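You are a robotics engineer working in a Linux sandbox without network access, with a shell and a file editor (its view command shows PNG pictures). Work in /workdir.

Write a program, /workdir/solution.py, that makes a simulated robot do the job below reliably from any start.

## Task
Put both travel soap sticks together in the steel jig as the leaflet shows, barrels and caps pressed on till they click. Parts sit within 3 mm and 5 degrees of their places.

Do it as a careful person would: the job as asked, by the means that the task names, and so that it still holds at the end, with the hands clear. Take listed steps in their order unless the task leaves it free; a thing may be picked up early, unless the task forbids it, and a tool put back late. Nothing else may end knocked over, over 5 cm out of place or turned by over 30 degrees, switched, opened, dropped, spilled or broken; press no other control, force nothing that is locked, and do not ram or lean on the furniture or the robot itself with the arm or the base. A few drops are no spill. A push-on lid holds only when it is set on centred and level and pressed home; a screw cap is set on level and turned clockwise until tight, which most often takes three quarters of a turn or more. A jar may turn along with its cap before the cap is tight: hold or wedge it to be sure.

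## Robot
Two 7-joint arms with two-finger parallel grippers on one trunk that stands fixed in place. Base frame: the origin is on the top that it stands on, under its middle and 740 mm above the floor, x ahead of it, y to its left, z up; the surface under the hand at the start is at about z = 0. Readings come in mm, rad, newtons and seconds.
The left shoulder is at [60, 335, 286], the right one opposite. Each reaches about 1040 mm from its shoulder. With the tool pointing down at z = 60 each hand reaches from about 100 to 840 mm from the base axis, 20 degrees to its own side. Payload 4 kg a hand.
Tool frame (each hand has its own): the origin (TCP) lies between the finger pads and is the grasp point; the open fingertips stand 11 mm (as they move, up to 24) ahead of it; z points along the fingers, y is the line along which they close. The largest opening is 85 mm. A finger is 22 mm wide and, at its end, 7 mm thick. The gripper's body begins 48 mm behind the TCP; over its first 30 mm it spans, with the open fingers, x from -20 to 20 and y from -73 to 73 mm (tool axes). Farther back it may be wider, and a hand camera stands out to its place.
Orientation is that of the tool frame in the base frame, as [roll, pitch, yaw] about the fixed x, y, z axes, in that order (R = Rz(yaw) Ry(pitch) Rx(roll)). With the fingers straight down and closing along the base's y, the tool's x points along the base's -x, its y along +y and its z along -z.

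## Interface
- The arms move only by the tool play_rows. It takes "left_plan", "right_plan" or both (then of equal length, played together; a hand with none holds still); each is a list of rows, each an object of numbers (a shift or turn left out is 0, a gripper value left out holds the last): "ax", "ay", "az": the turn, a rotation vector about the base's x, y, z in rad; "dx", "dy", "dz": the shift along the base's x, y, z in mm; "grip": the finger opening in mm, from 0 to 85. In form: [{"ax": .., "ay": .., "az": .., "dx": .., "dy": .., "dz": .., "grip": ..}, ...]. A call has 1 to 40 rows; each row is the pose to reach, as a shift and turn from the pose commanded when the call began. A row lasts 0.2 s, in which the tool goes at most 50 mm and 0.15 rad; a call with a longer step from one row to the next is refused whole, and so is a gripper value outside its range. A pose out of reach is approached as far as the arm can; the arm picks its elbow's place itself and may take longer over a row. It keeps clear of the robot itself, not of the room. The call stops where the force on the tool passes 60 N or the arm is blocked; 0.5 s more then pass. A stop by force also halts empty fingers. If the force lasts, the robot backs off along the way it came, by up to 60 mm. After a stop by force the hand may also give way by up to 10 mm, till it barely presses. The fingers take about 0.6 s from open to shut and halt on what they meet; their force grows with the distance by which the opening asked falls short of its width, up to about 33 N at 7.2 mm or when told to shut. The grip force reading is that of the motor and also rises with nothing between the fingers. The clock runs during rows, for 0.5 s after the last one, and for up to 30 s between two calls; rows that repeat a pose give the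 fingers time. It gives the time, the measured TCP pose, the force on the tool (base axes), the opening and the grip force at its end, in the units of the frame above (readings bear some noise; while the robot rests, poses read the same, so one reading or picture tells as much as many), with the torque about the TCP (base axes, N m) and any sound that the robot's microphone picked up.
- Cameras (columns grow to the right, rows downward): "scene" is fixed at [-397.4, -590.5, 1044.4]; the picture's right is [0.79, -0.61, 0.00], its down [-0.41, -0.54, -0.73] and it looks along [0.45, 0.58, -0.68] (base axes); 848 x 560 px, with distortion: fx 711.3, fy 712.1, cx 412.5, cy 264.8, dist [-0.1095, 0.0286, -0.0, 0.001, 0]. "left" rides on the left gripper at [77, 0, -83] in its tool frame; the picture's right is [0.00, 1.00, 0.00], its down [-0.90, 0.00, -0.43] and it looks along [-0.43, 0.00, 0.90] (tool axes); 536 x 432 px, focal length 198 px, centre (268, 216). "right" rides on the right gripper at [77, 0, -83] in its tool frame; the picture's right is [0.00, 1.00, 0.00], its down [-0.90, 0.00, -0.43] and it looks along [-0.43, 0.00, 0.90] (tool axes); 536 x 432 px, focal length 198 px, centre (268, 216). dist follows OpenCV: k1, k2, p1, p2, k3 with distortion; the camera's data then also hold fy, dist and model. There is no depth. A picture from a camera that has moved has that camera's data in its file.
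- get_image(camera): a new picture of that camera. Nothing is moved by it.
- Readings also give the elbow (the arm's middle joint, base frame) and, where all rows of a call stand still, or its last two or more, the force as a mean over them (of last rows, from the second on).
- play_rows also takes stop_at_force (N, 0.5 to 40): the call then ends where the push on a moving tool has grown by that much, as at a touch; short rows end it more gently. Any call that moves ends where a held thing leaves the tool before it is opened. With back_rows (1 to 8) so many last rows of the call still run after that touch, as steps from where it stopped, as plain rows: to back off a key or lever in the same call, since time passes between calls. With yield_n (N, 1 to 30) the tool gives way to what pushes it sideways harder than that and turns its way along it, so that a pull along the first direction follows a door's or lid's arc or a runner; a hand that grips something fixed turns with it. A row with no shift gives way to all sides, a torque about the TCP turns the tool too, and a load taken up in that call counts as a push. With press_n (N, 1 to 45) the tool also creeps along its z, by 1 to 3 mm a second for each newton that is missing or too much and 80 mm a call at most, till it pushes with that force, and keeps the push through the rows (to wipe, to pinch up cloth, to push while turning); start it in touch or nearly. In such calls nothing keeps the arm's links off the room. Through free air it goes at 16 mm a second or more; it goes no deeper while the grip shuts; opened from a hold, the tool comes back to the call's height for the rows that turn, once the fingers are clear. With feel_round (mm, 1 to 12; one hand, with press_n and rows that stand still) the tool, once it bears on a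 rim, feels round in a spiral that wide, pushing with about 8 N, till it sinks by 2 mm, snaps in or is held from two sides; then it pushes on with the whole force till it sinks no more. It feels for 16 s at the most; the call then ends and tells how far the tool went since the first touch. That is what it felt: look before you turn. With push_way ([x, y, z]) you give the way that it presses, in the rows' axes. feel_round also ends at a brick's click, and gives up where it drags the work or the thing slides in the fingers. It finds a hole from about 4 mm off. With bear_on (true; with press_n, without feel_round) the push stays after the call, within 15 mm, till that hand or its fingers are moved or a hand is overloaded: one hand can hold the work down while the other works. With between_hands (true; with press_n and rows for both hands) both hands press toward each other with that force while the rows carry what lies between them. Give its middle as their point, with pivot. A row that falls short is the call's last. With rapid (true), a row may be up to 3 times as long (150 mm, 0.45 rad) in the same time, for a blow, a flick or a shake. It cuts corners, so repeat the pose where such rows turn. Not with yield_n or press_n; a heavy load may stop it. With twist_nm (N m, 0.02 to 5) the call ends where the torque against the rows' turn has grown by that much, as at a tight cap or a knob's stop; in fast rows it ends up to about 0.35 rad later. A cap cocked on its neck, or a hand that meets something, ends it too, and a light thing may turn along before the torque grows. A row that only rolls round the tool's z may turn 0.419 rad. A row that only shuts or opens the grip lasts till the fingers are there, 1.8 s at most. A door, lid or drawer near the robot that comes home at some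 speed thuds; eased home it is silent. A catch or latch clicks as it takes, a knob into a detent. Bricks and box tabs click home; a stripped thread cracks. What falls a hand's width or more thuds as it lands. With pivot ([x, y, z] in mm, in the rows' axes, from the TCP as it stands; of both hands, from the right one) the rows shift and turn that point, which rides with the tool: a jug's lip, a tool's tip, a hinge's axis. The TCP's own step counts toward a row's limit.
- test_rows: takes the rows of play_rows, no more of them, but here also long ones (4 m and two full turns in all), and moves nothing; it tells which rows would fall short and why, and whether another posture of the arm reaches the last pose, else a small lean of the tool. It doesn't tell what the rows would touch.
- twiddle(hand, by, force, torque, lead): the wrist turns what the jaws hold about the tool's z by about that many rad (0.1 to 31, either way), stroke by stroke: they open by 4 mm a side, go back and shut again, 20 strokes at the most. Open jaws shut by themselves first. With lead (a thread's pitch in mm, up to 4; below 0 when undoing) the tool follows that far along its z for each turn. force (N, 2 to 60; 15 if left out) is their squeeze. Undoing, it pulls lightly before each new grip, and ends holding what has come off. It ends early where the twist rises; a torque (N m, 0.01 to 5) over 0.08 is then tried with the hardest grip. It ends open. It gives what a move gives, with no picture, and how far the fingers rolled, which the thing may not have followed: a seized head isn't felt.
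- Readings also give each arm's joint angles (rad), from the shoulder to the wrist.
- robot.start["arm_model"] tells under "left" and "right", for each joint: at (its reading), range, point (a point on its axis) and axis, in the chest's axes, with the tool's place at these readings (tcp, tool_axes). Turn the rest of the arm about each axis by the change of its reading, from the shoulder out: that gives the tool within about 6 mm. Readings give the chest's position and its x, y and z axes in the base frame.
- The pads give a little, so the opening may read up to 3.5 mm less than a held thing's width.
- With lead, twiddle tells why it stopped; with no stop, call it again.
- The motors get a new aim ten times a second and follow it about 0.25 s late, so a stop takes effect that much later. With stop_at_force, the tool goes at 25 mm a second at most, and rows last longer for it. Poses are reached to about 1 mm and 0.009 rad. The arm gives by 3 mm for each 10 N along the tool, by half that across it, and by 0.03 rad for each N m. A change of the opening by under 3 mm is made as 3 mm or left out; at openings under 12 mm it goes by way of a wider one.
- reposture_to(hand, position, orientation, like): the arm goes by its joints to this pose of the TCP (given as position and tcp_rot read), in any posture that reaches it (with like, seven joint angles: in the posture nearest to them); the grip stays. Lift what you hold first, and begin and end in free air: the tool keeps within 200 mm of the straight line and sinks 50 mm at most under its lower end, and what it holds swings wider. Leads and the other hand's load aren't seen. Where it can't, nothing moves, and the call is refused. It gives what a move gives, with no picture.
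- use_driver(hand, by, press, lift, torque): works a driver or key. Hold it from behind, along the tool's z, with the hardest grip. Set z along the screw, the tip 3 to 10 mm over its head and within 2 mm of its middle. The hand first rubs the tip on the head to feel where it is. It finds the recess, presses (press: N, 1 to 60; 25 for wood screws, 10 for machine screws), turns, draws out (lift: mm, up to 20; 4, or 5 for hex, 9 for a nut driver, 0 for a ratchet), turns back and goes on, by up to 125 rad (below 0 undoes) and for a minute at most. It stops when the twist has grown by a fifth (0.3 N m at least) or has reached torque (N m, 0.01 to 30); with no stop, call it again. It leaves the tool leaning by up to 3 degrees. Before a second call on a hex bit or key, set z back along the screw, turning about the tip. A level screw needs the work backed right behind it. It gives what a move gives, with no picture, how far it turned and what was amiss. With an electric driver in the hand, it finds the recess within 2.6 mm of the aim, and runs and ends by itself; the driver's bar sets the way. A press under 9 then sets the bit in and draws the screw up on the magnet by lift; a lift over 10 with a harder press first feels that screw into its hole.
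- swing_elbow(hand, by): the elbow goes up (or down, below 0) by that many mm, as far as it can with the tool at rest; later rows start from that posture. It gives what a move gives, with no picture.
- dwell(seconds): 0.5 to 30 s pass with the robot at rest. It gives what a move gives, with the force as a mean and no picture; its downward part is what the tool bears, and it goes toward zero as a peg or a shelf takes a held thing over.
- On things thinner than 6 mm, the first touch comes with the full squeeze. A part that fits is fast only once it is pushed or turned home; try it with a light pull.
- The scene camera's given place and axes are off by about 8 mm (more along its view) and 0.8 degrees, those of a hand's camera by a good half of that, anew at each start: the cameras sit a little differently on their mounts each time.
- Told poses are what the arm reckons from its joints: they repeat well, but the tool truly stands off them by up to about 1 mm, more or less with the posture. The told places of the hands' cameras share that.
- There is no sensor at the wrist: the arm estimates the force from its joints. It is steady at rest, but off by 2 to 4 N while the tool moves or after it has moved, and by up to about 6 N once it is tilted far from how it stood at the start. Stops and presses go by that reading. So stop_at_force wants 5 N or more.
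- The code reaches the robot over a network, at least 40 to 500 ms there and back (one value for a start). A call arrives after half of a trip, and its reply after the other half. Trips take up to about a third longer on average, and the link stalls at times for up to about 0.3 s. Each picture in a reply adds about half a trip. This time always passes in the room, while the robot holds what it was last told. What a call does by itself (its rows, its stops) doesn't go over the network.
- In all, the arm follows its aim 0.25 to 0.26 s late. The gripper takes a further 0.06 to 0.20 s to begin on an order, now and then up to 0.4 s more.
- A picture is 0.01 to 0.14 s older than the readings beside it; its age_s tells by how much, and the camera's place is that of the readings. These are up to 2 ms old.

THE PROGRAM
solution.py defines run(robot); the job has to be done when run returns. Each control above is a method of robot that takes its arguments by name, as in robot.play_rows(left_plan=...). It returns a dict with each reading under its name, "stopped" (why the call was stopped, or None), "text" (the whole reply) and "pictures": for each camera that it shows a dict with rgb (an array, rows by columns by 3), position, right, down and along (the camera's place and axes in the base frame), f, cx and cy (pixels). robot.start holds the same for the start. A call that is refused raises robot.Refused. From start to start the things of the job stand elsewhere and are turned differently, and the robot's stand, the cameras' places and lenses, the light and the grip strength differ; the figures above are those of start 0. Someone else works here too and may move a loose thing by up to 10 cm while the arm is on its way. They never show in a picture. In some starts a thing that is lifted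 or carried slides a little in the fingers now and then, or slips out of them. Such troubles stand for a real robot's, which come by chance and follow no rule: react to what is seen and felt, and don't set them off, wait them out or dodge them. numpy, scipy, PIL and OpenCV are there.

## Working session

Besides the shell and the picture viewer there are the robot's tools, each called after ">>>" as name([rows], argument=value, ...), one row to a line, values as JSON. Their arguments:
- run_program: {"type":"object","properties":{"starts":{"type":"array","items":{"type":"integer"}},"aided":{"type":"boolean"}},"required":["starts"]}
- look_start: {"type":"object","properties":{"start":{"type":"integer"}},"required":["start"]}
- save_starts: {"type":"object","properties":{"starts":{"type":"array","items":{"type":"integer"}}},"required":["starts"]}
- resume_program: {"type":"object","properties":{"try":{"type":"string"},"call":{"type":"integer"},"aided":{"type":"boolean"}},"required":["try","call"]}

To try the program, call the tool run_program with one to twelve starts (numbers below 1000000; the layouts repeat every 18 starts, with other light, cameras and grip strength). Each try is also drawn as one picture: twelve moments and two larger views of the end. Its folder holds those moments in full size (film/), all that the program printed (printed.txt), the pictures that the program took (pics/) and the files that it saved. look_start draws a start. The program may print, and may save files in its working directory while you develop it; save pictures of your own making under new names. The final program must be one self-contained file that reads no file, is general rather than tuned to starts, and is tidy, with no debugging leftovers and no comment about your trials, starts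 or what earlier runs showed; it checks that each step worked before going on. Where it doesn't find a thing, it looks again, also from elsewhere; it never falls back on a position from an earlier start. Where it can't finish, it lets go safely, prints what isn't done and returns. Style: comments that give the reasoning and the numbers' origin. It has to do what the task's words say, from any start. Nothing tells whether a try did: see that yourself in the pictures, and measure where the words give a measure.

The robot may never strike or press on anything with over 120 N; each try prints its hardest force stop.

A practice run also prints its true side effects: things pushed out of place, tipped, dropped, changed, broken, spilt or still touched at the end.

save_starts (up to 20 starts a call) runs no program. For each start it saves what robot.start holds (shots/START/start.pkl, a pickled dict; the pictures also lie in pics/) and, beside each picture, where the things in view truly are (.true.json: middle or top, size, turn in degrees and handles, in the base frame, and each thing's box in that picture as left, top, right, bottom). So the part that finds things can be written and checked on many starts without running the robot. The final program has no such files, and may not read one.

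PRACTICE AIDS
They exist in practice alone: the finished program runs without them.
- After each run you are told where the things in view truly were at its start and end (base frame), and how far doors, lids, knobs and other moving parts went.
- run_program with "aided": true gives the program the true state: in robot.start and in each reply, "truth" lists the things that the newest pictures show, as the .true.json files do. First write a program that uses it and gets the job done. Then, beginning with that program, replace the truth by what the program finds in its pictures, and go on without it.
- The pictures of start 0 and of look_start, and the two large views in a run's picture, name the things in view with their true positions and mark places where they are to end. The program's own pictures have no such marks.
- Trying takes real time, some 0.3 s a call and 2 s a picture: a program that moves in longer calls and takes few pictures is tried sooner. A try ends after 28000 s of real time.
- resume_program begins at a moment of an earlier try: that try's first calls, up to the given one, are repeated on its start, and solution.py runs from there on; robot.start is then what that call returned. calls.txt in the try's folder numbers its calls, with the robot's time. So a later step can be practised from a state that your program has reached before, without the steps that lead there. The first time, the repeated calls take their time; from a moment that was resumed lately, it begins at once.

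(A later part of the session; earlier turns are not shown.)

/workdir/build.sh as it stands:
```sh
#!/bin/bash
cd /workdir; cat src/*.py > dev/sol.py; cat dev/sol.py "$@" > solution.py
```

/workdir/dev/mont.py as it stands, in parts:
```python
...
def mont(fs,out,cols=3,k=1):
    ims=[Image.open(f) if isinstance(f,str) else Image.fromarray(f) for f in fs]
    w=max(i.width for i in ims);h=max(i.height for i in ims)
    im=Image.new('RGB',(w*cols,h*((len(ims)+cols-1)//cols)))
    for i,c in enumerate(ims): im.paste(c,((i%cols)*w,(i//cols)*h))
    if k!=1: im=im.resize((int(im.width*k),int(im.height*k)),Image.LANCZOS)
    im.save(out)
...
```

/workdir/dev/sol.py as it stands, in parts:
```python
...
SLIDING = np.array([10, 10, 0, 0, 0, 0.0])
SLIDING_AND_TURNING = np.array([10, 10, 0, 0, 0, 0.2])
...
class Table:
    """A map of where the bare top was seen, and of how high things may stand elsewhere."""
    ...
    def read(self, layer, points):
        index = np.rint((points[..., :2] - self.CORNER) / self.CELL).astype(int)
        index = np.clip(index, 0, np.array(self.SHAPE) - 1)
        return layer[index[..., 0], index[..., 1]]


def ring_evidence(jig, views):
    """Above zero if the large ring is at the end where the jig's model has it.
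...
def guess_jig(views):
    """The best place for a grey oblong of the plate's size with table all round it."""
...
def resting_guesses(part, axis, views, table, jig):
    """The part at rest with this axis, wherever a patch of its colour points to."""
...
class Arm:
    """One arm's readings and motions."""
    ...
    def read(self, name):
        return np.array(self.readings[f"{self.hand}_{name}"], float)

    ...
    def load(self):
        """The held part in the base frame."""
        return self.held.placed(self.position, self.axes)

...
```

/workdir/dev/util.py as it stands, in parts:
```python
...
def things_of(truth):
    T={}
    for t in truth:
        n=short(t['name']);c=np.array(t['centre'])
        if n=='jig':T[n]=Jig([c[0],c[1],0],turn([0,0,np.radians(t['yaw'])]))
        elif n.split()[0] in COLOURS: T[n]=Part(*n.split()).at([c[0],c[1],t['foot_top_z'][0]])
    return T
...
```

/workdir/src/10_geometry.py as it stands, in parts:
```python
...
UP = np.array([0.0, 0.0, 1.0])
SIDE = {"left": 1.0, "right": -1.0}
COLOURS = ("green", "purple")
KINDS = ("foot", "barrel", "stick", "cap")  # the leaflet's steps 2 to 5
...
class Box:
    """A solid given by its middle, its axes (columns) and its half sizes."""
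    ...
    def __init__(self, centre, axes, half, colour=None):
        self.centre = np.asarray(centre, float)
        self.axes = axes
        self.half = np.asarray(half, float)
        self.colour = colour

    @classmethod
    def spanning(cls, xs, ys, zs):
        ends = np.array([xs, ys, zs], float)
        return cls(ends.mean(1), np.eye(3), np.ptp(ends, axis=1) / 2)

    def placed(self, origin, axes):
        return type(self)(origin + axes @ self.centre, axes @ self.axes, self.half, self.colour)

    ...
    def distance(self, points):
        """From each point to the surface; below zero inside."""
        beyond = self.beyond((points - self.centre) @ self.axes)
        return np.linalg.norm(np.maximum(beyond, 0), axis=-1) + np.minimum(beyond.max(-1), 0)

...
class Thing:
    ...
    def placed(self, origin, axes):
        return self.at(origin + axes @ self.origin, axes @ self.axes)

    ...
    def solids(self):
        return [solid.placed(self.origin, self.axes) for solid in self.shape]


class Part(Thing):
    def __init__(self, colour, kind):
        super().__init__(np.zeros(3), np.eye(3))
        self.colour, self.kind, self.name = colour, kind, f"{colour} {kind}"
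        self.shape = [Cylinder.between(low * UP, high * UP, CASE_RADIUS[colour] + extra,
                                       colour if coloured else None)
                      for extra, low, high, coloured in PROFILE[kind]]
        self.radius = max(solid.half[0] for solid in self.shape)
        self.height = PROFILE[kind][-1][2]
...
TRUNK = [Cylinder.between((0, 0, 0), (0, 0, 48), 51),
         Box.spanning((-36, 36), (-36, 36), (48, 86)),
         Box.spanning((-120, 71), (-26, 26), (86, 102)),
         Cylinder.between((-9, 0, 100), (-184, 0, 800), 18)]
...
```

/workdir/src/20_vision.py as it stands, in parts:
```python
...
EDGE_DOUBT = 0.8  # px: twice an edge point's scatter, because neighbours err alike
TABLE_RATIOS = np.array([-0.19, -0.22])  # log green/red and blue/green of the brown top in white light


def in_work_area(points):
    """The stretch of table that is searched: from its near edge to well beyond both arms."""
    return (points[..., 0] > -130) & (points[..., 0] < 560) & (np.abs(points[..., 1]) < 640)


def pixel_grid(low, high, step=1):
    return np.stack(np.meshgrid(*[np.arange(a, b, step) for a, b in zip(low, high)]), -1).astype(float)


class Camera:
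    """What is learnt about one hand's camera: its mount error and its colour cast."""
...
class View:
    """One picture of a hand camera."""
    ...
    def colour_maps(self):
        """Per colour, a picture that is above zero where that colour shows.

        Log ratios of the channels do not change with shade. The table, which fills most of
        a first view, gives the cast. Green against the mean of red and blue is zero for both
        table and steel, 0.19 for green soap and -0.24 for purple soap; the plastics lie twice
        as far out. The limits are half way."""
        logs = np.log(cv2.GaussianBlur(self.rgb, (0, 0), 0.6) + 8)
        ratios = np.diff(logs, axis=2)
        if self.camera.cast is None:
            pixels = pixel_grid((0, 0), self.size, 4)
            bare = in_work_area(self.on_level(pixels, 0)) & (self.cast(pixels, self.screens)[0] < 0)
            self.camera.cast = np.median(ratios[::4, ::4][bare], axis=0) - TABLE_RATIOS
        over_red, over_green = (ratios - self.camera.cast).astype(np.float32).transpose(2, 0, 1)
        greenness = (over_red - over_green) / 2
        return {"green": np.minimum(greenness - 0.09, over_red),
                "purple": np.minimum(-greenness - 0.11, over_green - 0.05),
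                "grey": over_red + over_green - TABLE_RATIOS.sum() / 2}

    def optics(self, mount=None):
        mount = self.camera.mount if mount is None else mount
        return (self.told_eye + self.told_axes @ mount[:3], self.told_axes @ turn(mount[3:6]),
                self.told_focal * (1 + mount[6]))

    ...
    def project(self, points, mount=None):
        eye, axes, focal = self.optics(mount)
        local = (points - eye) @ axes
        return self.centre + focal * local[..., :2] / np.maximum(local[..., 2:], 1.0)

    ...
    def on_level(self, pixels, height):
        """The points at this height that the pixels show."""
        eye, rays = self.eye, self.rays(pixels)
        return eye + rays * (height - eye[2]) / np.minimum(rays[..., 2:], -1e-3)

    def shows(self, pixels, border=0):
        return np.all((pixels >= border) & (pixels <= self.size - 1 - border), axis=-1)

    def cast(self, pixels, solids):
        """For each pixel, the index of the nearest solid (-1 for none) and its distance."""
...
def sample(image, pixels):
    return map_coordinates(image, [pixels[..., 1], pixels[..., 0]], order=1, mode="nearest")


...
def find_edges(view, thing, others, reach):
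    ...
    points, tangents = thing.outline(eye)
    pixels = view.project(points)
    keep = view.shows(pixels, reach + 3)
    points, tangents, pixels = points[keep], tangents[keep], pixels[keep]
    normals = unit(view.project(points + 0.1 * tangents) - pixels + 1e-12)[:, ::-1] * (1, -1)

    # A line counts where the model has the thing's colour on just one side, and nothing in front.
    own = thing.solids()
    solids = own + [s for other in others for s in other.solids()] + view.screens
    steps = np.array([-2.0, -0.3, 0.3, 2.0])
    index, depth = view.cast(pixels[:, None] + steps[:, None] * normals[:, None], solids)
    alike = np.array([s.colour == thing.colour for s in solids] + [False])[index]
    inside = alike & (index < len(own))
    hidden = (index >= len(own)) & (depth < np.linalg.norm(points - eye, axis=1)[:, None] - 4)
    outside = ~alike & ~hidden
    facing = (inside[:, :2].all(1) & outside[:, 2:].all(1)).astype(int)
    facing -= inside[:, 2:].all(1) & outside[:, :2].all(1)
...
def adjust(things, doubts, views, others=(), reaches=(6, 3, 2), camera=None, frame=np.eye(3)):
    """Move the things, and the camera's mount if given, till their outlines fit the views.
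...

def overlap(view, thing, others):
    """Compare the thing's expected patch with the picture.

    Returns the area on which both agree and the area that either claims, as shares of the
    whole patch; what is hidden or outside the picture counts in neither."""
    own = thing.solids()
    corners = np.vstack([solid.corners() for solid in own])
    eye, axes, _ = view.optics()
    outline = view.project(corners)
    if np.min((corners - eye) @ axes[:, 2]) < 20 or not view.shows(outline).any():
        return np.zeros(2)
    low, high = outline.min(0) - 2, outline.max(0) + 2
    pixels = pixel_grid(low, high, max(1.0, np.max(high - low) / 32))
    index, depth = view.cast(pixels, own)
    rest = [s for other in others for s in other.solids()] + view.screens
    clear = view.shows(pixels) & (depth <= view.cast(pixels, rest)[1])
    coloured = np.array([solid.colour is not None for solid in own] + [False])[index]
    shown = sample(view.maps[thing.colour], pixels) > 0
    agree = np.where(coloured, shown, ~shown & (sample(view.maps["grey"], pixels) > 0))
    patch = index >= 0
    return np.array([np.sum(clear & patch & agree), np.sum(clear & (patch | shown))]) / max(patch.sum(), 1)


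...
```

```bash
cd /workdir && cat dev/x_survey.py dev/surv.py dev/util.py dev/mont.py dev/base.py
```

```text
import pickle
def run(robot):
    rd=dict(robot.start);A={h:Arm(robot,h,rd) for h in SIDE};log=[]
    for a in A.values():
        p=a.pose;x,y,z=p.position
        a.follow([p.shifted((380-z)*UP),p._replace(position=np.array([330,y,380]))])
    for a in sorted(A.values(),key=lambda a:-abs(a.position[1])): a.reset_posture()
    for h,a in A.items():
        for st in [(270,430,280,0.3,.35),(200,140,270,0,.3),(220,0,200,-1.57,.3),(230,110,260,-3.1,.45),(290,330,280,-2.2,.45)]:
            P=mirrored(h,*st);m=a.first_miss([P])
            if m is not None: print('miss',st);continue
            a.follow([P]);r=robot.get_image(camera=h)
            log.append(dict(cam=h,pic=r['pictures'][h],truth=r.get('truth'),state={k:v for k,v in rd.items() if k not in('pictures','truth','text','arm_model')}))
        a.follow([a.rest]);a.reset_posture()
    pickle.dump(log,open('log.pkl','wb'))
from util import *
import time
ims=[]
for f in sys.argv[1:]:
    L=pickle.load(open(f+'/log.pkl','rb'));cams={h:Camera() for h in SIDE};t0=time.time()
    V=[];TT={}
    for l in L:
        A={h:Arm(None,h,l['state']) for h in SIDE}
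        V.append(View(l['pic'],cams[l['cam']],TRUNK+[s for a in A.values() for s in a.solids()]));TT.update(things_of(l['truth']))
    jig=guess_jig(V);print(f,'guess',jig.origin,time.time()-t0)
    for c in cams.values():
        (j,),seen=adjust([jig],[SLIDING_AND_TURNING],[v for v in V if v.camera is c],(),(12,8,4,2),c);print(j.origin,seen,c.mount*[1,1,1,100,100,100,100])
    jig=j;ev=[ring_evidence(jig,[v]) for v in V];print(np.array(ev)*100,jig.axes[:,0]@TT['jig'].axes[:,0])
    table=Table(V);print(time.time()-t0)
    P=find_standing([Part(c,k) for k in KINDS for c in COLOURS],V,table,jig,[jig]);print(time.time()-t0)
    for c in cams.values():
        R,seen=adjust([jig]+P,[SLIDING_AND_TURNING]+[SLIDING]*len(P),[v for v in V if v.camera is c],(),(3,2),c);print(c.mount*[1,1,1,100,100,100,100],np.array(seen))
        E=np.array([t.origin-TT[t.name].origin for t in R]);print('err',E.mean(0),E.std(0))
    print([(t.name,round(likeness(t,V,[o for o in R if o is not t]),2).item()) for t in R[1:]])
    im=np.dstack([table.heights*.9,np.minimum(table.inland,255),0*table.heights]).astype('u1')[::-1,::-1];ims.append(im)
mont(ims,'v.png',2)
import sys,pickle,glob,numpy as np,cv2
sys.path.insert(0,'/workdir/dev')
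import sol; from sol import *; from mont import mont
np.set_printoptions(suppress=True,precision=2,linewidth=200)
def short(n): return n.replace(' case','').replace(' soap','').replace('steel ','')
def things_of(truth):
    T={}
    for t in truth:
        n=short(t['name']);c=np.array(t['centre'])
        if n=='jig':T[n]=Jig([c[0],c[1],0],turn([0,0,np.radians(t['yaw'])]))
        elif n.split()[0] in COLOURS: T[n]=Part(*n.split()).at([c[0],c[1],t['foot_top_z'][0]])
    return T
def view_of(l,mount):
    s=l['state'];h=l['cam'];p=np.array(s[h+'_position']);R=Rotation.from_euler('xyz',s[h+'_tcp_rot']).as_matrix()
    v=View(l['pic'],mount,TRUNK+[b.placed(p,R) for b in hand_shape(s[h+'_gripper_width'])]);v.tcp=p;v.R=R;return v
def draw(view,items,centre=None,k=3,size=420):
    c=view.project(centre) if centre is not None else view.size/2
    sz=(size,size) if centre is not None else tuple(int(a) for a in view.size*k)
    M=np.array([[k,0,sz[0]/2-k*c[0]],[0,k,sz[1]/2-k*c[1]]])
    im=cv2.warpAffine(view.rgb.clip(0,255).astype('u1'),M,sz,flags=cv2.INTER_CUBIC)
    for e,t in items:
        for P,col in((e.pixels,(255,255,0)),(view.project(t.origin+e.local@t.axes.T),(255,0,0))):
            for q in P@M[:,:2].T+M[:,2]: cv2.circle(im,(int(round(q[0])),int(round(q[1]))),1,col,-1)
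    return im
import sys
from PIL import Image
def mont(fs,out,cols=3,k=1):
    ims=[Image.open(f) if isinstance(f,str) else Image.fromarray(f) for f in fs]
    w=max(i.width for i in ims);h=max(i.height for i in ims)
    im=Image.new('RGB',(w*cols,h*((len(ims)+cols-1)//cols)))
    for i,c in enumerate(ims): im.paste(c,((i%cols)*w,(i//cols)*h))
    if k!=1: im=im.resize((int(im.width*k),int(im.height*k)),Image.LANCZOS)
    im.save(out)
if __name__=='__main__': mont(sys.argv[2:],'/workdir/v.png',int(sys.argv[1]))
import numpy as np, time, pickle
from scipy.spatial.transform import Rotation as Rot
def R_of(h,t=0.0):
    """heading h of the camera side; t>0 leans the wrist away from the camera side"""
    c,s=np.cos(h),np.sin(h)
    R0=np.array([[c,s,0],[s,-c,0],[0,0,-1.]])
    return R0@Rot.from_rotvec([0,t,0]).as_matrix()
class Bot:
    def __init__(s,robot):
        s.r=robot; s.last=robot.start; s.log=[]
    def pose(s,h):
        return np.array(s.last[h+'_position']),Rot.from_euler('xyz',s.last[h+'_tcp_rot']).as_matrix()
    def row(s,h,p,R,grip=None):
        p0,R0=s.pose(h); d=np.array(p)-p0; a=Rot.from_matrix(R@R0.T).as_rotvec()
        r=dict(dx=d[0],dy=d[1],dz=d[2],ax=a[0],ay=a[1],az=a[2])
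        if grip is not None: r['grip']=grip
        return {k:float(v) for k,v in r.items()}
    def play(s,h,rows,**k):
        s.last=s.r.play_rows(**{h+'_plan':rows},**k); return s.last
    def move(s,h,p,R=None,grip=None,step=40,**k):
        p0,R0=s.pose(h); p=np.array(p,float)
        if R is None:R=R0
        a=Rot.from_matrix(R@R0.T).as_rotvec()
        n=int(max(1,np.ceil(np.linalg.norm(p-p0)/step),np.ceil(np.linalg.norm(a)/.14)))
        rows=[s.row(h,p0+(p-p0)*i/n,Rot.from_rotvec(a*i/n).as_matrix()@R0,grip) for i in range(1,n+1)]
        r=s.play(h,rows,**k)
        return r
    def extra(s):
        return [l for l in s.last['text'].split('\n') if not l.startswith(('left_','right_','chest','time_s')) and 'joints allow' not in l]
    def say(s,h,tag=''):
        r=s.last
        print(tag,r['time_s'],r[h+'_position'],r[h+'_tcp_rot'],'F',r[h+'_contact_force'],'M',r[h+'_moment'],'w',r[h+'_gripper_width'],r[h+'_grip_force'],'q',r[h+'_joint angles'],r['stopped'],s.extra())
    def pic(s,h,tag=''):
        r=s.r.get_image(camera=h); p=r['pictures'][h]
        s.log.append(dict(cam=h,tag=tag,pic=p,truth=r.get('truth'),state={k:v for k,v in s.last.items() if k not in('pictures','truth','text')}))
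        s.truth={t['name']:t for t in r.get('truth',[])}
        return p
    def save(s):
        pickle.dump(s.log,open('log.pkl','wb'))
def park(b):
    for h,sg in(('left',1),('right',-1)):
        p,R=b.pose(h); b.move(h,[p[0],p[1],380],R)
    for h,sg in(('left',1),('right',-1)):
        b.last=b.r.reposture_to(hand=h,position=[330,sg*600,380],orientation=list(Rot.from_matrix(R_of(sg*.78)).as_euler('xyz')),like=[-.78,0.1,0,1.5,0,1.5,0])
```

View /workdir/start0/pics/000_scene.png

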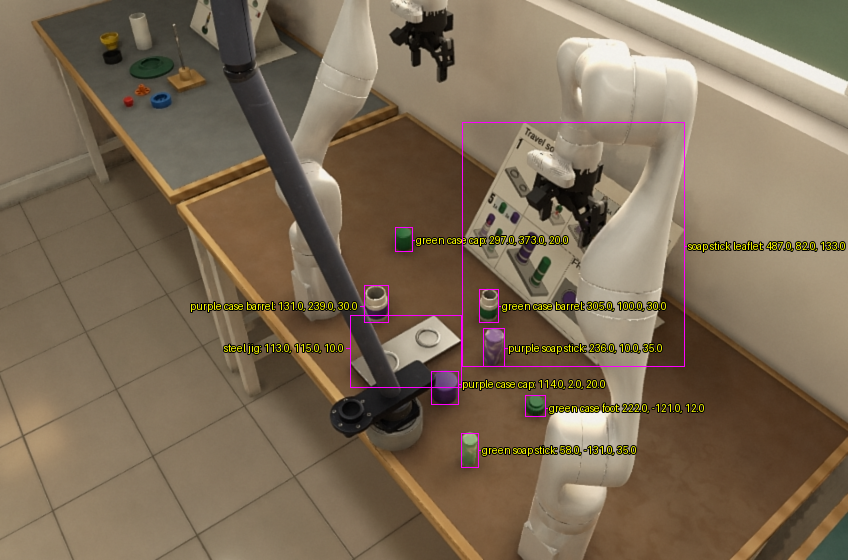

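```bash
cd /workdir && ls runs/009_start5/pics runs/006_start17/pics && cat > /tmp/m.py <<'E'
import sys,pickle
sys.path.insert(0,'/workdir/dev')
from mont import mont
L=pickle.load(open(sys.argv[1]+'/log.pkl','rb'))
mont([l['pic']['rgb'] for l in L][:12],'/workdir/v.png',4,0.8)
E
python3 /tmp/m.py runs/009_start5
```

```text
runs/006_start17/pics:
000_left.json
000_left.png
000_right.json
000_right.png
000_scene.json
000_scene.png
013_right.json
013_right.png
018_right.json
018_right.png
025_right.json
025_right.png
027_right.json
027_right.png
030_right.json
030_right.png
034_right.json
034_right.png
042_right.json
042_right.png
046_right.json
046_right.png
054_right.json
054_right.png
056_right.json
056_right.png
064_right.json
064_right.png
068_right.json
068_right.png
076_right.json
076_right.png
080_right.json
080_right.png
087_right.json
087_right.png
090_right.json
090_right.png
092_right.json
092_right.png
097_right.json
097_right.png
104_right.json
104_right.png
109_right.json
109_right.png
116_right.json
116_right.png
118_right.json
118_right.png
126_right.json
126_right.png
130_right.json
130_right.png

runs/009_start5/pics:
000_left.json
000_left.png
000_right.json
000_right.png
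000_scene.json
000_scene.png
010_left.json
010_left.png
014_left.json
014_left.png
018_left.json
018_left.png
022_left.json
022_left.png
025_left.json
025_left.png
032_right.json
032_right.png
036_right.json
036_right.png
040_right.json
040_right.png
044_right.json
044_right.png
047_right.json
047_right.png
```

View /workdir/v.png

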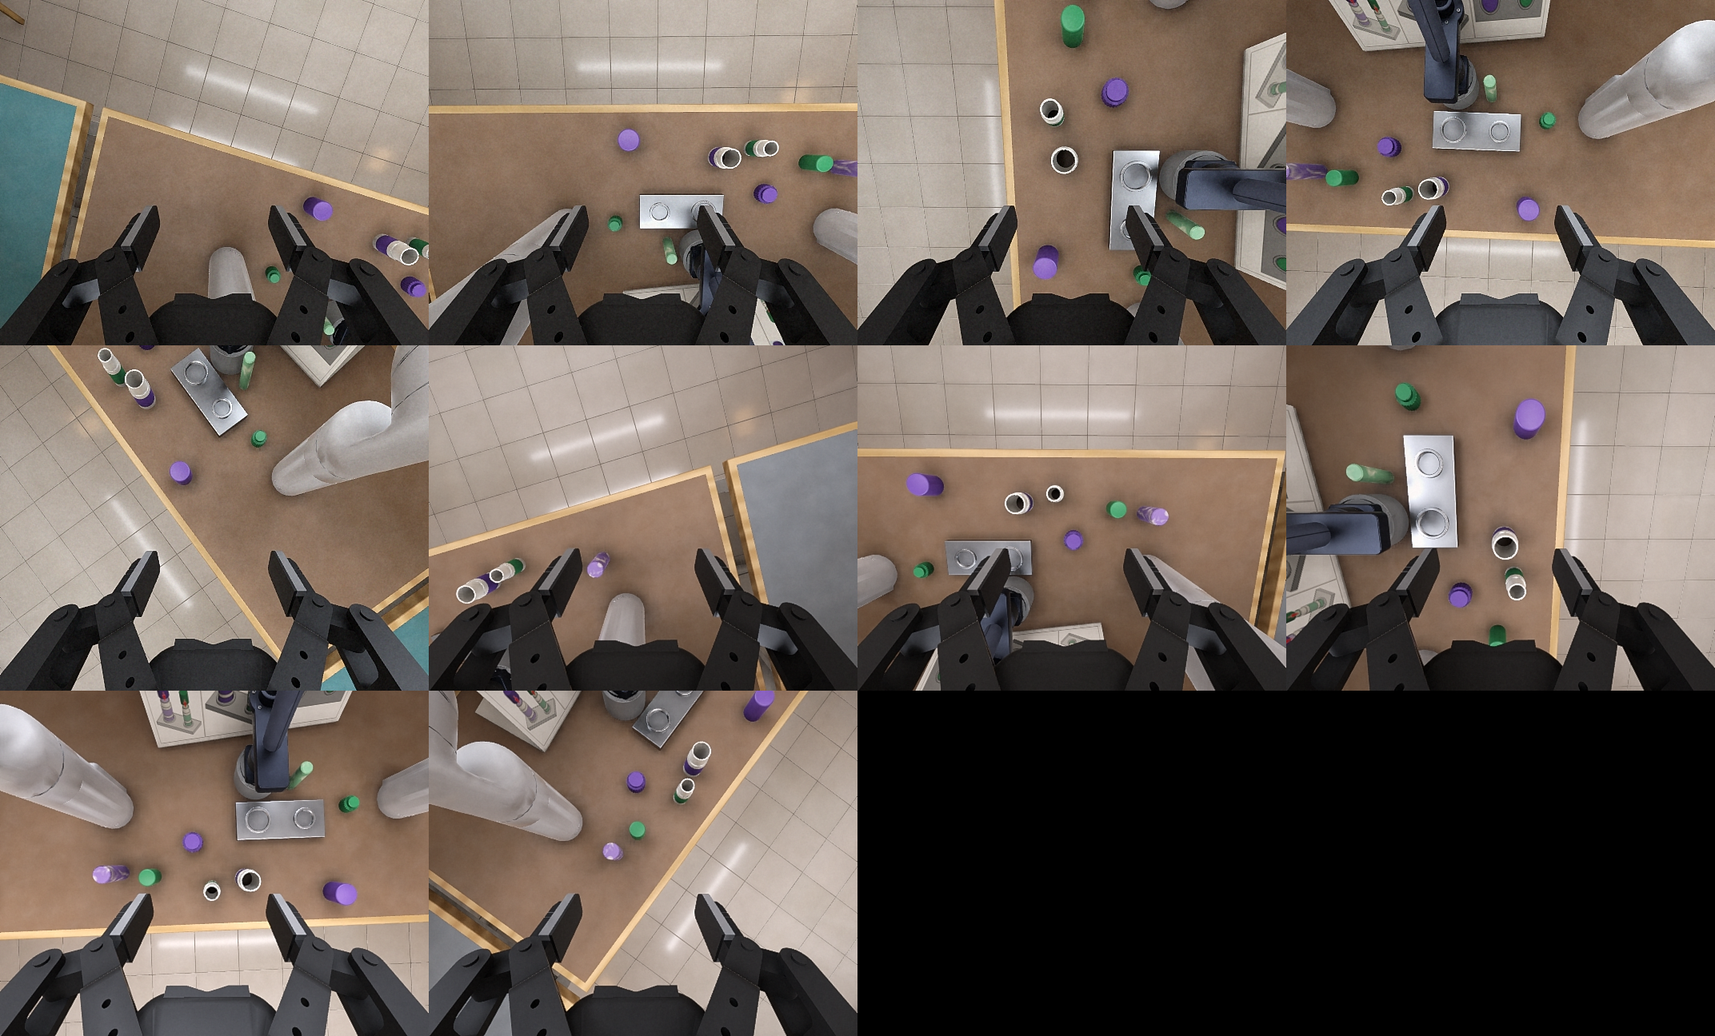

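>>> run_program(starts=[1,2,3,4,6,7,10,16,17,26], aided=true)

```text
start 1: the program ran to its end; ended at 93 s after 38 calls; force stops 0; side effects: none; picture: runs/010_start1/film.png
truly, at the start (base frame, mm): steel jig middle [65.0, 173.0, 10.0], turned -177.0 degrees; purple case foot middle [339.0, 34.0, 12.0], turned -38.0 degrees; purple soap stick middle [225.0, 230.0, 35.0], turned 85.0 degrees; green case foot middle [137.0, -86.0, 12.0], turned -160.0 degrees; green soap stick middle [273.0, -217.0, 35.0], turned -89.0 degrees; purple case barrel middle [212.0, -120.0, 30.0], turned -3.0 degrees; purple case cap middle [286.0, -147.0, 20.0], turned 33.0 degrees; green case barrel middle [10.0, -213.0, 30.0], turned 173.0 degrees; green case cap middle [249.0, -26.0, 20.0], turned 170.0 degrees; soap stick leaflet middle [516.0, -78.0, 133.0], turned -85.0 degrees
truly, at the end (base frame, mm): steel jig middle [65.0, 173.0, 10.0], turned -177.0 degrees; purple case foot middle [339.0, 34.0, 12.0], turned -38.0 degrees; purple soap stick middle [225.0, 230.0, 35.0], turned 85.0 degrees; green case foot middle [137.0, -86.0, 12.0], turned -160.0 degrees; green soap stick middle [273.0, -217.0, 35.0], turned -89.0 degrees; purple case barrel middle [212.0, -120.0, 30.0], turned -3.0 degrees; purple case cap middle [286.0, -147.0, 20.0], turned 33.0 degrees; green case barrel middle [10.0, -213.0, 30.0], turned 173.0 degrees; green case cap middle [249.0, -26.0, 20.0], turned 170.0 degrees

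start 2: the program ran to its end; ended at 91 s after 38 calls; force stops 0; side effects: none; picture: runs/010_start2/film.png
truly, at the start (base frame, mm): steel jig middle [171.0, -33.0, 10.0], turned -70.0 degrees; purple case foot middle [163.0, 237.0, 12.0], turned 87.0 degrees; purple soap stick middle [292.0, -11.0, 35.0], turned -50.0 degrees; green case foot middle [90.0, 116.0, 12.0], turned 6.0 degrees; green soap stick middle [142.0, -309.0, 35.0], turned -7.0 degrees; purple case barrel middle [40.0, -95.0, 30.0], turned -11.0 degrees; purple case cap middle [170.0, -218.0, 20.0], turned 13.0 degrees; green case barrel middle [257.0, 193.0, 30.0], turned 58.0 degrees; green case cap middle [318.0, 268.0, 20.0], turned -123.0 degrees; soap stick leaflet middle [445.0, -36.0, 133.0], turned -94.0 degrees
truly, at the end (base frame, mm): steel jig middle [171.0, -33.0, 10.0], turned -70.0 degrees; purple case foot middle [163.0, 237.0, 12.0], turned 87.0 degrees; purple soap stick middle [292.0, -11.0, 35.0], turned -50.0 degrees; green case foot middle [90.0, 116.0, 12.0], turned 6.0 degrees; green soap stick middle [142.0, -309.0, 35.0], turned -7.0 degrees; purple case barrel middle [40.0, -95.0, 30.0], turned -11.0 degrees; purple case cap middle [170.0, -218.0, 20.0], turned 13.0 degrees; green case barrel middle [257.0, 193.0, 30.0], turned 58.0 degrees; green case cap middle [318.0, 268.0, 20.0], turned -123.0 degrees

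start 3: the program ran to its end; ended at 97 s after 38 calls; force stops 0; side effects: none; picture: runs/010_start3/film.png
truly, at the start (base frame, mm): steel jig middle [244.0, -38.0, 10.0], turned 29.0 degrees; purple case foot middle [40.0, 110.0, 12.0], turned -84.0 degrees; purple soap stick middle [74.0, 224.0, 35.0], turned 109.0 degrees; green case foot middle [255.0, -350.0, 12.0], turned 139.0 degrees; green soap stick middle [103.0, -113.0, 35.0], turned -90.0 degrees; purple case barrel middle [260.0, -178.0, 30.0], turned 79.0 degrees; purple case cap middle [53.0, -177.0, 20.0], turned 27.0 degrees; green case barrel middle [314.0, 263.0, 30.0], turned -6.0 degrees; green case cap middle [83.0, -14.0, 20.0], turned -165.0 degrees; soap stick leaflet middle [479.0, -104.0, 133.0], turned -92.0 degrees
truly, at the end (base frame, mm): steel jig middle [244.0, -38.0, 10.0], turned 29.0 degrees; purple case foot middle [40.0, 110.0, 12.0], turned -84.0 degrees; purple soap stick middle [74.0, 224.0, 35.0], turned 109.0 degrees; green case foot middle [255.0, -350.0, 12.0], turned 139.0 degrees; green soap stick middle [103.0, -113.0, 35.0], turned -90.0 degrees; purple case barrel middle [260.0, -178.0, 30.0], turned 79.0 degrees; purple case cap middle [53.0, -177.0, 20.0], turned 27.0 degrees; green case barrel middle [314.0, 263.0, 30.0], turned -6.0 degrees; green case cap middle [83.0, -14.0, 20.0], turned -165.0 degrees

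start 4: the program ran to its end; ended at 99 s after 38 calls; force stops 0; side effects: none; picture: runs/010_start4/film.png
truly, at the start (base frame, mm): steel jig middle [198.0, -50.0, 10.0], turned -90.0 degrees; purple case foot middle [76.0, -117.0, 12.0], turned -100.0 degrees; purple soap stick middle [78.0, 162.0, 35.0], turned 63.0 degrees; green case foot middle [111.0, -19.0, 12.0], turned 123.0 degrees; green soap stick middle [323.0, -238.0, 35.0], turned -72.0 degrees; purple case barrel middle [122.0, -235.0, 30.0], turned 93.0 degrees; purple case cap middle [320.0, -31.0, 20.0], turned -178.0 degrees; green case barrel middle [71.0, 55.0, 30.0], turned -93.0 degrees; green case cap middle [233.0, 143.0, 20.0], turned 165.0 degrees; soap stick leaflet middle [489.0, -122.0, 133.0], turned -82.0 degrees
truly, at the end (base frame, mm): steel jig middle [198.0, -50.0, 10.0], turned -90.0 degrees; purple case foot middle [76.0, -117.0, 12.0], turned -100.0 degrees; purple soap stick middle [78.0, 162.0, 35.0], turned 63.0 degrees; green case foot middle [111.0, -19.0, 12.0], turned 123.0 degrees; green soap stick middle [323.0, -238.0, 35.0], turned -72.0 degrees; purple case barrel middle [122.0, -235.0, 30.0], turned 93.0 degrees; purple case cap middle [320.0, -31.0, 20.0], turned -178.0 degrees; green case barrel middle [71.0, 55.0, 30.0], turned -93.0 degrees; green case cap middle [233.0, 143.0, 20.0], turned 165.0 degrees

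start 6: the program ran to its end; ended at 101 s after 38 calls; force stops 0; side effects: none; picture: runs/010_start6/film.png
truly, at the start (base frame, mm): steel jig middle [205.0, -38.0, 10.0], turned 39.0 degrees; purple case foot middle [125.0, -254.0, 12.0], turned 2.0 degrees; purple soap stick middle [229.0, -174.0, 35.0], turned -71.0 degrees; green case foot middle [143.0, 269.0, 12.0], turned 171.0 degrees; green soap stick middle [111.0, 132.0, 35.0], turned -156.0 degrees; purple case barrel middle [59.0, 226.0, 30.0], turned -146.0 degrees; purple case cap middle [288.0, 133.0, 20.0], turned -72.0 degrees; green case barrel middle [271.0, -254.0, 30.0], turned -70.0 degrees; green case cap middle [24.0, -229.0, 20.0], turned 152.0 degrees
truly, at the end (base frame, mm): steel jig middle [205.0, -38.0, 10.0], turned 39.0 degrees; purple case foot middle [125.0, -254.0, 12.0], turned 2.0 degrees; purple soap stick middle [229.0, -174.0, 35.0], turned -71.0 degrees; green case foot middle [143.0, 269.0, 12.0], turned 171.0 degrees; green soap stick middle [111.0, 132.0, 35.0], turned -156.0 degrees; purple case barrel middle [59.0, 226.0, 30.0], turned -146.0 degrees; purple case cap middle [288.0, 133.0, 20.0], turned -72.0 degrees; green case barrel middle [271.0, -254.0, 30.0], turned -70.0 degrees; green case cap middle [24.0, -229.0, 20.0], turned 152.0 degrees

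start 7: the program ran to its end; ended at 97 s after 38 calls; force stops 0; side effects: none; picture: runs/010_start7/film.png
truly, at the start (base frame, mm): steel jig middle [240.0, -79.0, 10.0], turned -109.0 degrees; purple case foot middle [95.0, 164.0, 12.0], turned -122.0 degrees; purple soap stick middle [88.0, 64.0, 35.0], turned -74.0 degrees; green case foot middle [79.0, -53.0, 12.0], turned 101.0 degrees; green soap stick middle [300.0, -345.0, 35.0], turned -127.0 degrees; purple case barrel middle [97.0, -223.0, 30.0], turned -170.0 degrees; purple case cap middle [183.0, -343.0, 20.0], turned 36.0 degrees; green case barrel middle [-12.0, 189.0, 30.0], turned -81.0 degrees; green case cap middle [187.0, 127.0, 20.0], turned -110.0 degrees; soap stick leaflet middle [504.0, 2.0, 133.0], turned -85.0 degrees
truly, at the end (base frame, mm): steel jig middle [240.0, -79.0, 10.0], turned -109.0 degrees; purple case foot middle [95.0, 164.0, 12.0], turned -122.0 degrees; purple soap stick middle [88.0, 64.0, 35.0], turned -74.0 degrees; green case foot middle [79.0, -53.0, 12.0], turned 101.0 degrees; green soap stick middle [300.0, -345.0, 35.0], turned -127.0 degrees; purple case barrel middle [97.0, -223.0, 30.0], turned -170.0 degrees; purple case cap middle [183.0, -343.0, 20.0], turned 36.0 degrees; green case barrel middle [-12.0, 189.0, 30.0], turned -81.0 degrees; green case cap middle [187.0, 127.0, 20.0], turned -110.0 degrees

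start 10: the program ran to its end; ended at 94 s after 38 calls; force stops 0; side effects: none; picture: runs/010_start10/film.png
truly, at the start (base frame, mm): steel jig middle [330.0, -20.0, 10.0], turned 88.0 degrees; purple case foot middle [87.0, 29.0, 12.0], turned -12.0 degrees; purple soap stick middle [168.0, 130.0, 35.0], turned -78.0 degrees; green case foot middle [259.0, -175.0, 12.0], turned -69.0 degrees; green soap stick middle [202.0, -139.0, 35.0], turned 84.0 degrees; purple case barrel middle [271.0, -322.0, 30.0], turned 26.0 degrees; purple case cap middle [15.0, -190.0, 20.0], turned -156.0 degrees; green case barrel middle [252.0, 158.0, 30.0], turned -112.0 degrees; green case cap middle [179.0, 27.0, 20.0], turned -177.0 degrees; soap stick leaflet middle [500.0, -195.0, 133.0], turned -90.0 degrees
truly, at the end (base frame, mm): steel jig middle [330.0, -20.0, 10.0], turned 88.0 degrees; purple case foot middle [87.0, 29.0, 12.0], turned -12.0 degrees; purple soap stick middle [168.0, 130.0, 35.0], turned -78.0 degrees; green case foot middle [259.0, -175.0, 12.0], turned -69.0 degrees; green soap stick middle [202.0, -139.0, 35.0], turned 84.0 degrees; purple case barrel middle [271.0, -322.0, 30.0], turned 26.0 degrees; purple case cap middle [15.0, -190.0, 20.0], turned -156.0 degrees; green case barrel middle [252.0, 158.0, 30.0], turned -112.0 degrees; green case cap middle [179.0, 27.0, 20.0], turned -177.0 degrees

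start 16: the program ran to its end; ended at 89 s after 38 calls; force stops 0; side effects: none; picture: runs/010_start16/film.png
truly, at the start (base frame, mm): steel jig middle [106.0, 185.0, 10.0], turned 157.0 degrees; purple case foot middle [285.0, 320.0, 12.0], turned 54.0 degrees; purple soap stick middle [317.0, 139.0, 35.0], turned 86.0 degrees; green case foot middle [326.0, 56.0, 12.0], turned -106.0 degrees; green soap stick middle [74.0, -27.0, 35.0], turned 10.0 degrees; purple case barrel middle [131.0, -80.0, 30.0], turned 164.0 degrees; purple case cap middle [364.0, -26.0, 20.0], turned -16.0 degrees; green case barrel middle [352.0, 261.0, 30.0], turned 170.0 degrees; green case cap middle [246.0, 435.0, 20.0], turned -156.0 degrees; soap stick leaflet middle [524.0, 66.0, 133.0], turned -92.0 degrees
truly, at the end (base frame, mm): steel jig middle [106.0, 185.0, 10.0], turned 157.0 degrees; purple case foot middle [285.0, 320.0, 12.0], turned 54.0 degrees; purple soap stick middle [317.0, 139.0, 35.0], turned 86.0 degrees; green case foot middle [326.0, 56.0, 12.0], turned -106.0 degrees; green soap stick middle [74.0, -27.0, 35.0], turned 10.0 degrees; purple case barrel middle [131.0, -80.0, 30.0], turned 164.0 degrees; purple case cap middle [364.0, -26.0, 20.0], turned -16.0 degrees; green case barrel middle [352.0, 261.0, 30.0], turned 170.0 degrees; green case cap middle [246.0, 435.0, 20.0], turned -156.0 degrees

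start 17: the program ran to its end; ended at 91 s after 38 calls; force stops 0; side effects: none; picture: runs/010_start17/film.png
truly, at the start (base frame, mm): steel jig middle [328.0, -58.0, 10.0], turned -91.0 degrees; purple case foot middle [51.0, 123.0, 12.0], turned 75.0 degrees; purple soap stick middle [88.0, 250.0, 35.0], turned 82.0 degrees; green case foot middle [226.0, -18.0, 12.0], turned -56.0 degrees; green soap stick middle [182.0, 51.0, 35.0], turned 51.0 degrees; purple case barrel middle [208.0, 119.0, 30.0], turned -1.0 degrees; purple case cap middle [124.0, -164.0, 20.0], turned 149.0 degrees; green case barrel middle [151.0, -62.0, 30.0], turned -65.0 degrees; green case cap middle [239.0, 286.0, 20.0], turned 146.0 degrees; soap stick leaflet middle [498.0, 6.0, 133.0], turned -94.0 degrees
truly, at the end (base frame, mm): steel jig middle [328.0, -58.0, 10.0], turned -91.0 degrees; purple case foot middle [51.0, 123.0, 12.0], turned 75.0 degrees; purple soap stick middle [88.0, 250.0, 35.0], turned 82.0 degrees; green case foot middle [226.0, -18.0, 12.0], turned -56.0 degrees; green soap stick middle [182.0, 51.0, 35.0], turned 51.0 degrees; purple case barrel middle [208.0, 119.0, 30.0], turned -1.0 degrees; purple case cap middle [124.0, -164.0, 20.0], turned 149.0 degrees; green case barrel middle [151.0, -62.0, 30.0], turned -65.0 degrees; green case cap middle [239.0, 286.0, 20.0], turned 146.0 degrees

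start 26: the program ran to its end; ended at 108 s after 38 calls; force stops 0; side effects: none; picture: runs/010_start26/film.png
truly, at the start (base frame, mm): steel jig middle [143.0, -137.0, 10.0], turned -115.0 degrees; purple case foot middle [14.0, -176.0, 12.0], turned 169.0 degrees; purple soap stick middle [201.0, 217.0, 35.0], turned 179.0 degrees; green case foot middle [282.0, -247.0, 12.0], turned 9.0 degrees; green soap stick middle [332.0, -119.0, 35.0], turned 123.0 degrees; purple case barrel middle [255.0, 19.0, 30.0], turned 156.0 degrees; purple case cap middle [208.0, -296.0, 20.0], turned -35.0 degrees; green case barrel middle [166.0, 22.0, 30.0], turned -69.0 degrees; green case cap middle [113.0, 159.0, 20.0], turned 98.0 degrees; soap stick leaflet middle [473.0, -61.0, 133.0], turned -88.0 degrees
truly, at the end (base frame, mm): steel jig middle [143.0, -137.0, 10.0], turned -115.0 degrees; purple case foot middle [14.0, -176.0, 12.0], turned 169.0 degrees; purple soap stick middle [201.0, 217.0, 35.0], turned 179.0 degrees; green case foot middle [282.0, -247.0, 12.0], turned 9.0 degrees; green soap stick middle [332.0, -119.0, 35.0], turned 123.0 degrees; purple case barrel middle [255.0, 19.0, 30.0], turned 156.0 degrees; purple case cap middle [208.0, -296.0, 20.0], turned -35.0 degrees; green case barrel middle [166.0, 22.0, 30.0], turned -69.0 degrees; green case cap middle [113.0, 159.0, 20.0], turned 98.0 degrees
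```

```bash
cd /workdir
python3 - <<'E'
import re
p='/workdir/src/20_vision.py';s=open(p).read()
s=s.replace("""            bare = in_work_area(self.on_level(pixels, 0)) & (self.cast(pixels, self.screens)[0] < 0)
""","""            bare = SURELY_TABLE.distance(self.on_level(pixels, 0)) < 0
            bare &= self.cast(pixels, self.screens)[0] < 0
""")
s=s.replace("""

def in_work_area""","""SURELY_TABLE = Box.spanning((0, 280), (-450, 450), (-1, 1))  # round the arms' own feet


def in_work_area""",1).replace("in white light\n\nSURELY","in white light\nSURELY")
s=s.replace("""        Log ratios of the channels do not change with shade. The table, which fills most of
        a first view, gives the cast. Green""","""        Log ratios of the channels do not change with shade. The table, as the camera's first
        view shows it, gives the cast. Green""")
a=s.index("def overlap")
s=s[:a]+'''def overlap(view, part, others):
    """Compare the part's expected patch with the picture.

    Returns the areas on which the two agree and disagree, for the coloured and for the white
    portion, as shares of the coloured one. What is hidden or out of the picture counts in none."""
    own = part.solids()
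    corners = np.vstack([solid.corners() for solid in own])
    eye, axes, _ = view.optics()
    outline = view.project(corners)
    if np.min((corners - eye) @ axes[:, 2]) < 20 or not view.shows(outline).any():
        return np.zeros((2, 2))
    low, high = outline.min(0) - 2, outline.max(0) + 2
    pixels = pixel_grid(low, high, max(1.0, np.max(high - low) / 32))
    index, depth = view.cast(pixels, own)
    clear = view.shows(pixels) & (depth <= view.cast(pixels, solids_of(others) + view.screens)[1])
    coloured = np.array([solid.colour is not None for solid in own] + [False])[index]
    white = (index >= 0) & ~coloured
    shown, pale = (sample(view.maps[colour], pixels) > 0 for colour in (part.colour, "grey"))
    areas = np.array([[coloured & shown, coloured ^ shown], [white & pale, white & ~pale]])
    return np.sum(areas & clear, axis=(2, 3)) / max(coloured.sum(), white.sum() / 2, 1)


def likeness(part, views, others):
    """From 0 to 1: how well the views bear the part out. A mere glimpse cannot score high."""
    (right, wrong), (white, not_white) = sum(overlap(view, part, others) for view in views)
    return right / max(right + wrong, 0.7) * (white + 0.01) / (white + not_white + 0.01)


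'''
s=s.replace("own + [s for other in others for s in other.solids()] + view.screens","own + solids_of(others) + view.screens")
open(p,'w').write(s)
p='/workdir/src/10_geometry.py';s=open(p).read()
s=s.replace('''class Part(Thing):''','''def solids_of(things):
    return [solid for thing in things for solid in thing.solids()]


class Part(Thing):''')
s=s.replace('''        self.axes = axes

    def at(self''','''        self.axes = axes
        self._solids = None

    def at(self''').replace('''        return [solid.placed(self.origin, self.axes) for solid in self.shape]
''','''        if self._solids is None:
            self._solids = [solid.placed(self.origin, self.axes) for solid in self.shape]
        return self._solids
''')
open(p,'w').write(s)
E
cat > dev/surv.py <<'E'
from util import *
import time
ims=[]
for f in sys.argv[1:]:
    L=pickle.load(open(f+'/log.pkl','rb'));cams={h:Camera() for h in SIDE};t0=time.time()
    V=[];TT={}
    for l in L:
        A={h:Arm(None,h,l['state']) for h in SIDE}
        V.append(View(l['pic'],cams[l['cam']],TRUNK+[s for a in A.values() for s in a.solids()]));TT.update(things_of(l['truth']))
    jig=guess_jig(V)
    for c in cams.values():
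        (j,),seen=adjust([jig],[SLIDING_AND_TURNING],[v for v in V if v.camera is c],(),(12,8,4,2),c)
    jig=j;ev=ring_evidence(jig,V);print(f,jig.origin-TT['jig'].origin,np.array(seen),round(ev*100*jig.axes[:,0]@TT['jig'].axes[:,0],1))
    table=Table(V)
    out=[]
    for k in KINDS:
      for c in COLOURS:
        p=Part(c,k);G=resting_guesses(p,UP,V,table,jig);sc=np.array([likeness(g,V,[jig]) for g in G]);d=np.array([np.linalg.norm(g.origin-TT[p.name].origin) for g in G])
        i=np.argmax(np.where(d<25,sc,-1));j=np.argmax(np.where(d>=25,sc,-1));r=[]
        for g in (G[i],G[j]):
            (g,),(se,)=adjust([g],[SLIDING],V,[jig],(6,3,2));r+=[likeness(g,V,[jig]),se]
        out.append('%s%s d%.0f %.2f>%.2f/%.2f|%.2f>%.2f/%.2f'%(c[0],k[0],d[i],sc[i],r[0],r[1],sc[j],r[2],r[3]))
    print('  '.join(out),round(time.time()-t0))
    im=np.dstack([table.heights*.9,np.minimum(table.inland,255),0*table.heights]).astype('u1')[::-1,::-1];ims.append(im)
mont(ims,'v.png',4)
E
./build.sh dev/x_survey.py; python3 dev/surv.py runs/009* runs/010_start{6,16}
```

```text
runs/009_start0 [0.16 0.14 0.  ] [0.99] 38.5
gf d2 0.88>0.89/0.96|0.70>0.72/0.69  pf d1 0.92>0.93/0.98|0.63>0.71/0.60  gb d13 0.16>0.76/0.98|0.15>0.15/0.54  pb d20 0.09>0.80/0.92|0.16>0.18/0.35  gs d5 0.77>0.94/0.96|0.56>0.56/0.30  ps d4 0.82>0.90/0.94|0.62>0.65/0.34  gc d2 0.90>0.90/0.99|0.75>0.73/0.54  pc d2 0.86>0.90/1.00|0.68>0.69/0.52 7
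runs/009_start14 [ 0.83 -0.89  0.  ] [0.92] 19.7
gf d0 0.86>0.88/0.92|0.65>0.71/0.62  pf d2 0.91>0.91/0.81|0.65>0.67/0.43  gb d15 0.18>0.75/0.84|0.17>0.16/0.53  pb d14 0.08>0.63/0.86|0.18>0.17/0.22  gs d2 0.83>0.91/0.84|0.61>0.61/0.25  ps d3 0.76>0.85/0.84|0.61>0.61/0.14  gc d1 0.86>0.90/0.88|0.70>0.70/0.45  pc d5 0.78>0.84/0.72|0.68>0.70/0.44 7
runs/009_start15 [-0.7  -0.24  0.  ] [1.] 17.8
gf d2 0.90>0.91/0.97|0.67>0.68/0.67  pf d2 0.87>0.93/0.96|0.73>0.77/0.65  gb d13 0.14>0.81/0.95|0.14>0.16/0.45  pb d19 0.10>0.76/1.00|0.18>0.17/0.48  gs d2 0.70>0.81/0.92|0.56>0.56/0.17  ps d6 0.81>0.86/0.90|0.64>0.64/0.20  gc d3 0.86>0.91/1.00|0.62>0.64/0.49  pc d2 0.90>0.94/0.99|0.72>0.74/0.60 5
runs/009_start5 [-0.2   0.69  0.  ] [1.] 33.4
gf d1 0.86>0.91/0.99|0.67>0.72/0.64  pf d3 0.88>0.94/0.98|0.70>0.73/0.57  gb d13 0.13>0.74/0.93|0.18>0.17/0.59  pb d13 0.09>0.69/0.95|0.17>0.15/0.47  gs d5 0.75>0.93/0.98|0.60>0.61/0.22  ps d3 0.79>0.85/0.85|0.65>0.65/0.27  gc d3 0.85>0.91/0.95|0.65>0.68/0.51  pc d3 0.90>0.94/1.00|0.72>0.73/0.53 5
runs/010_start6 [ 1.04 -0.5   0.  ] [1.] 43.4
gf d0 0.88>0.91/0.96|0.61>0.71/0.64  pf d3 0.86>0.92/0.99|0.69>0.72/0.47  gb d12 0.15>0.81/0.96|0.19>0.19/0.50  pb d20 0.14>0.80/0.85|0.17>0.19/0.47  gs d3 0.73>0.94/0.97|0.58>0.57/0.32  ps d3 0.77>0.88/0.89|0.64>0.64/0.28  gc d3 0.83>0.92/0.99|0.65>0.69/0.52  pc d3 0.89>0.92/0.96|0.69>0.71/0.57 5
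runs/010_start16 [-2.04 -1.43  0.  ] [1.] 18.1
gf d1 0.83>0.87/0.82|0.66>0.68/0.63  pf d1 0.87>0.90/0.87|0.66>0.70/0.42  gb d16 0.19>0.81/0.82|0.16>0.14/0.60  pb d19 0.09>0.76/0.84|0.18>0.18/0.24  gs d5 0.81>0.95/0.94|0.56>0.58/0.24  ps d3 0.76>0.87/0.78|0.61>0.62/0.24  gc d3 0.91>0.90/1.00|0.65>0.66/0.43  pc d2 0.87>0.90/0.84|0.75>0.78/0.58 6
```

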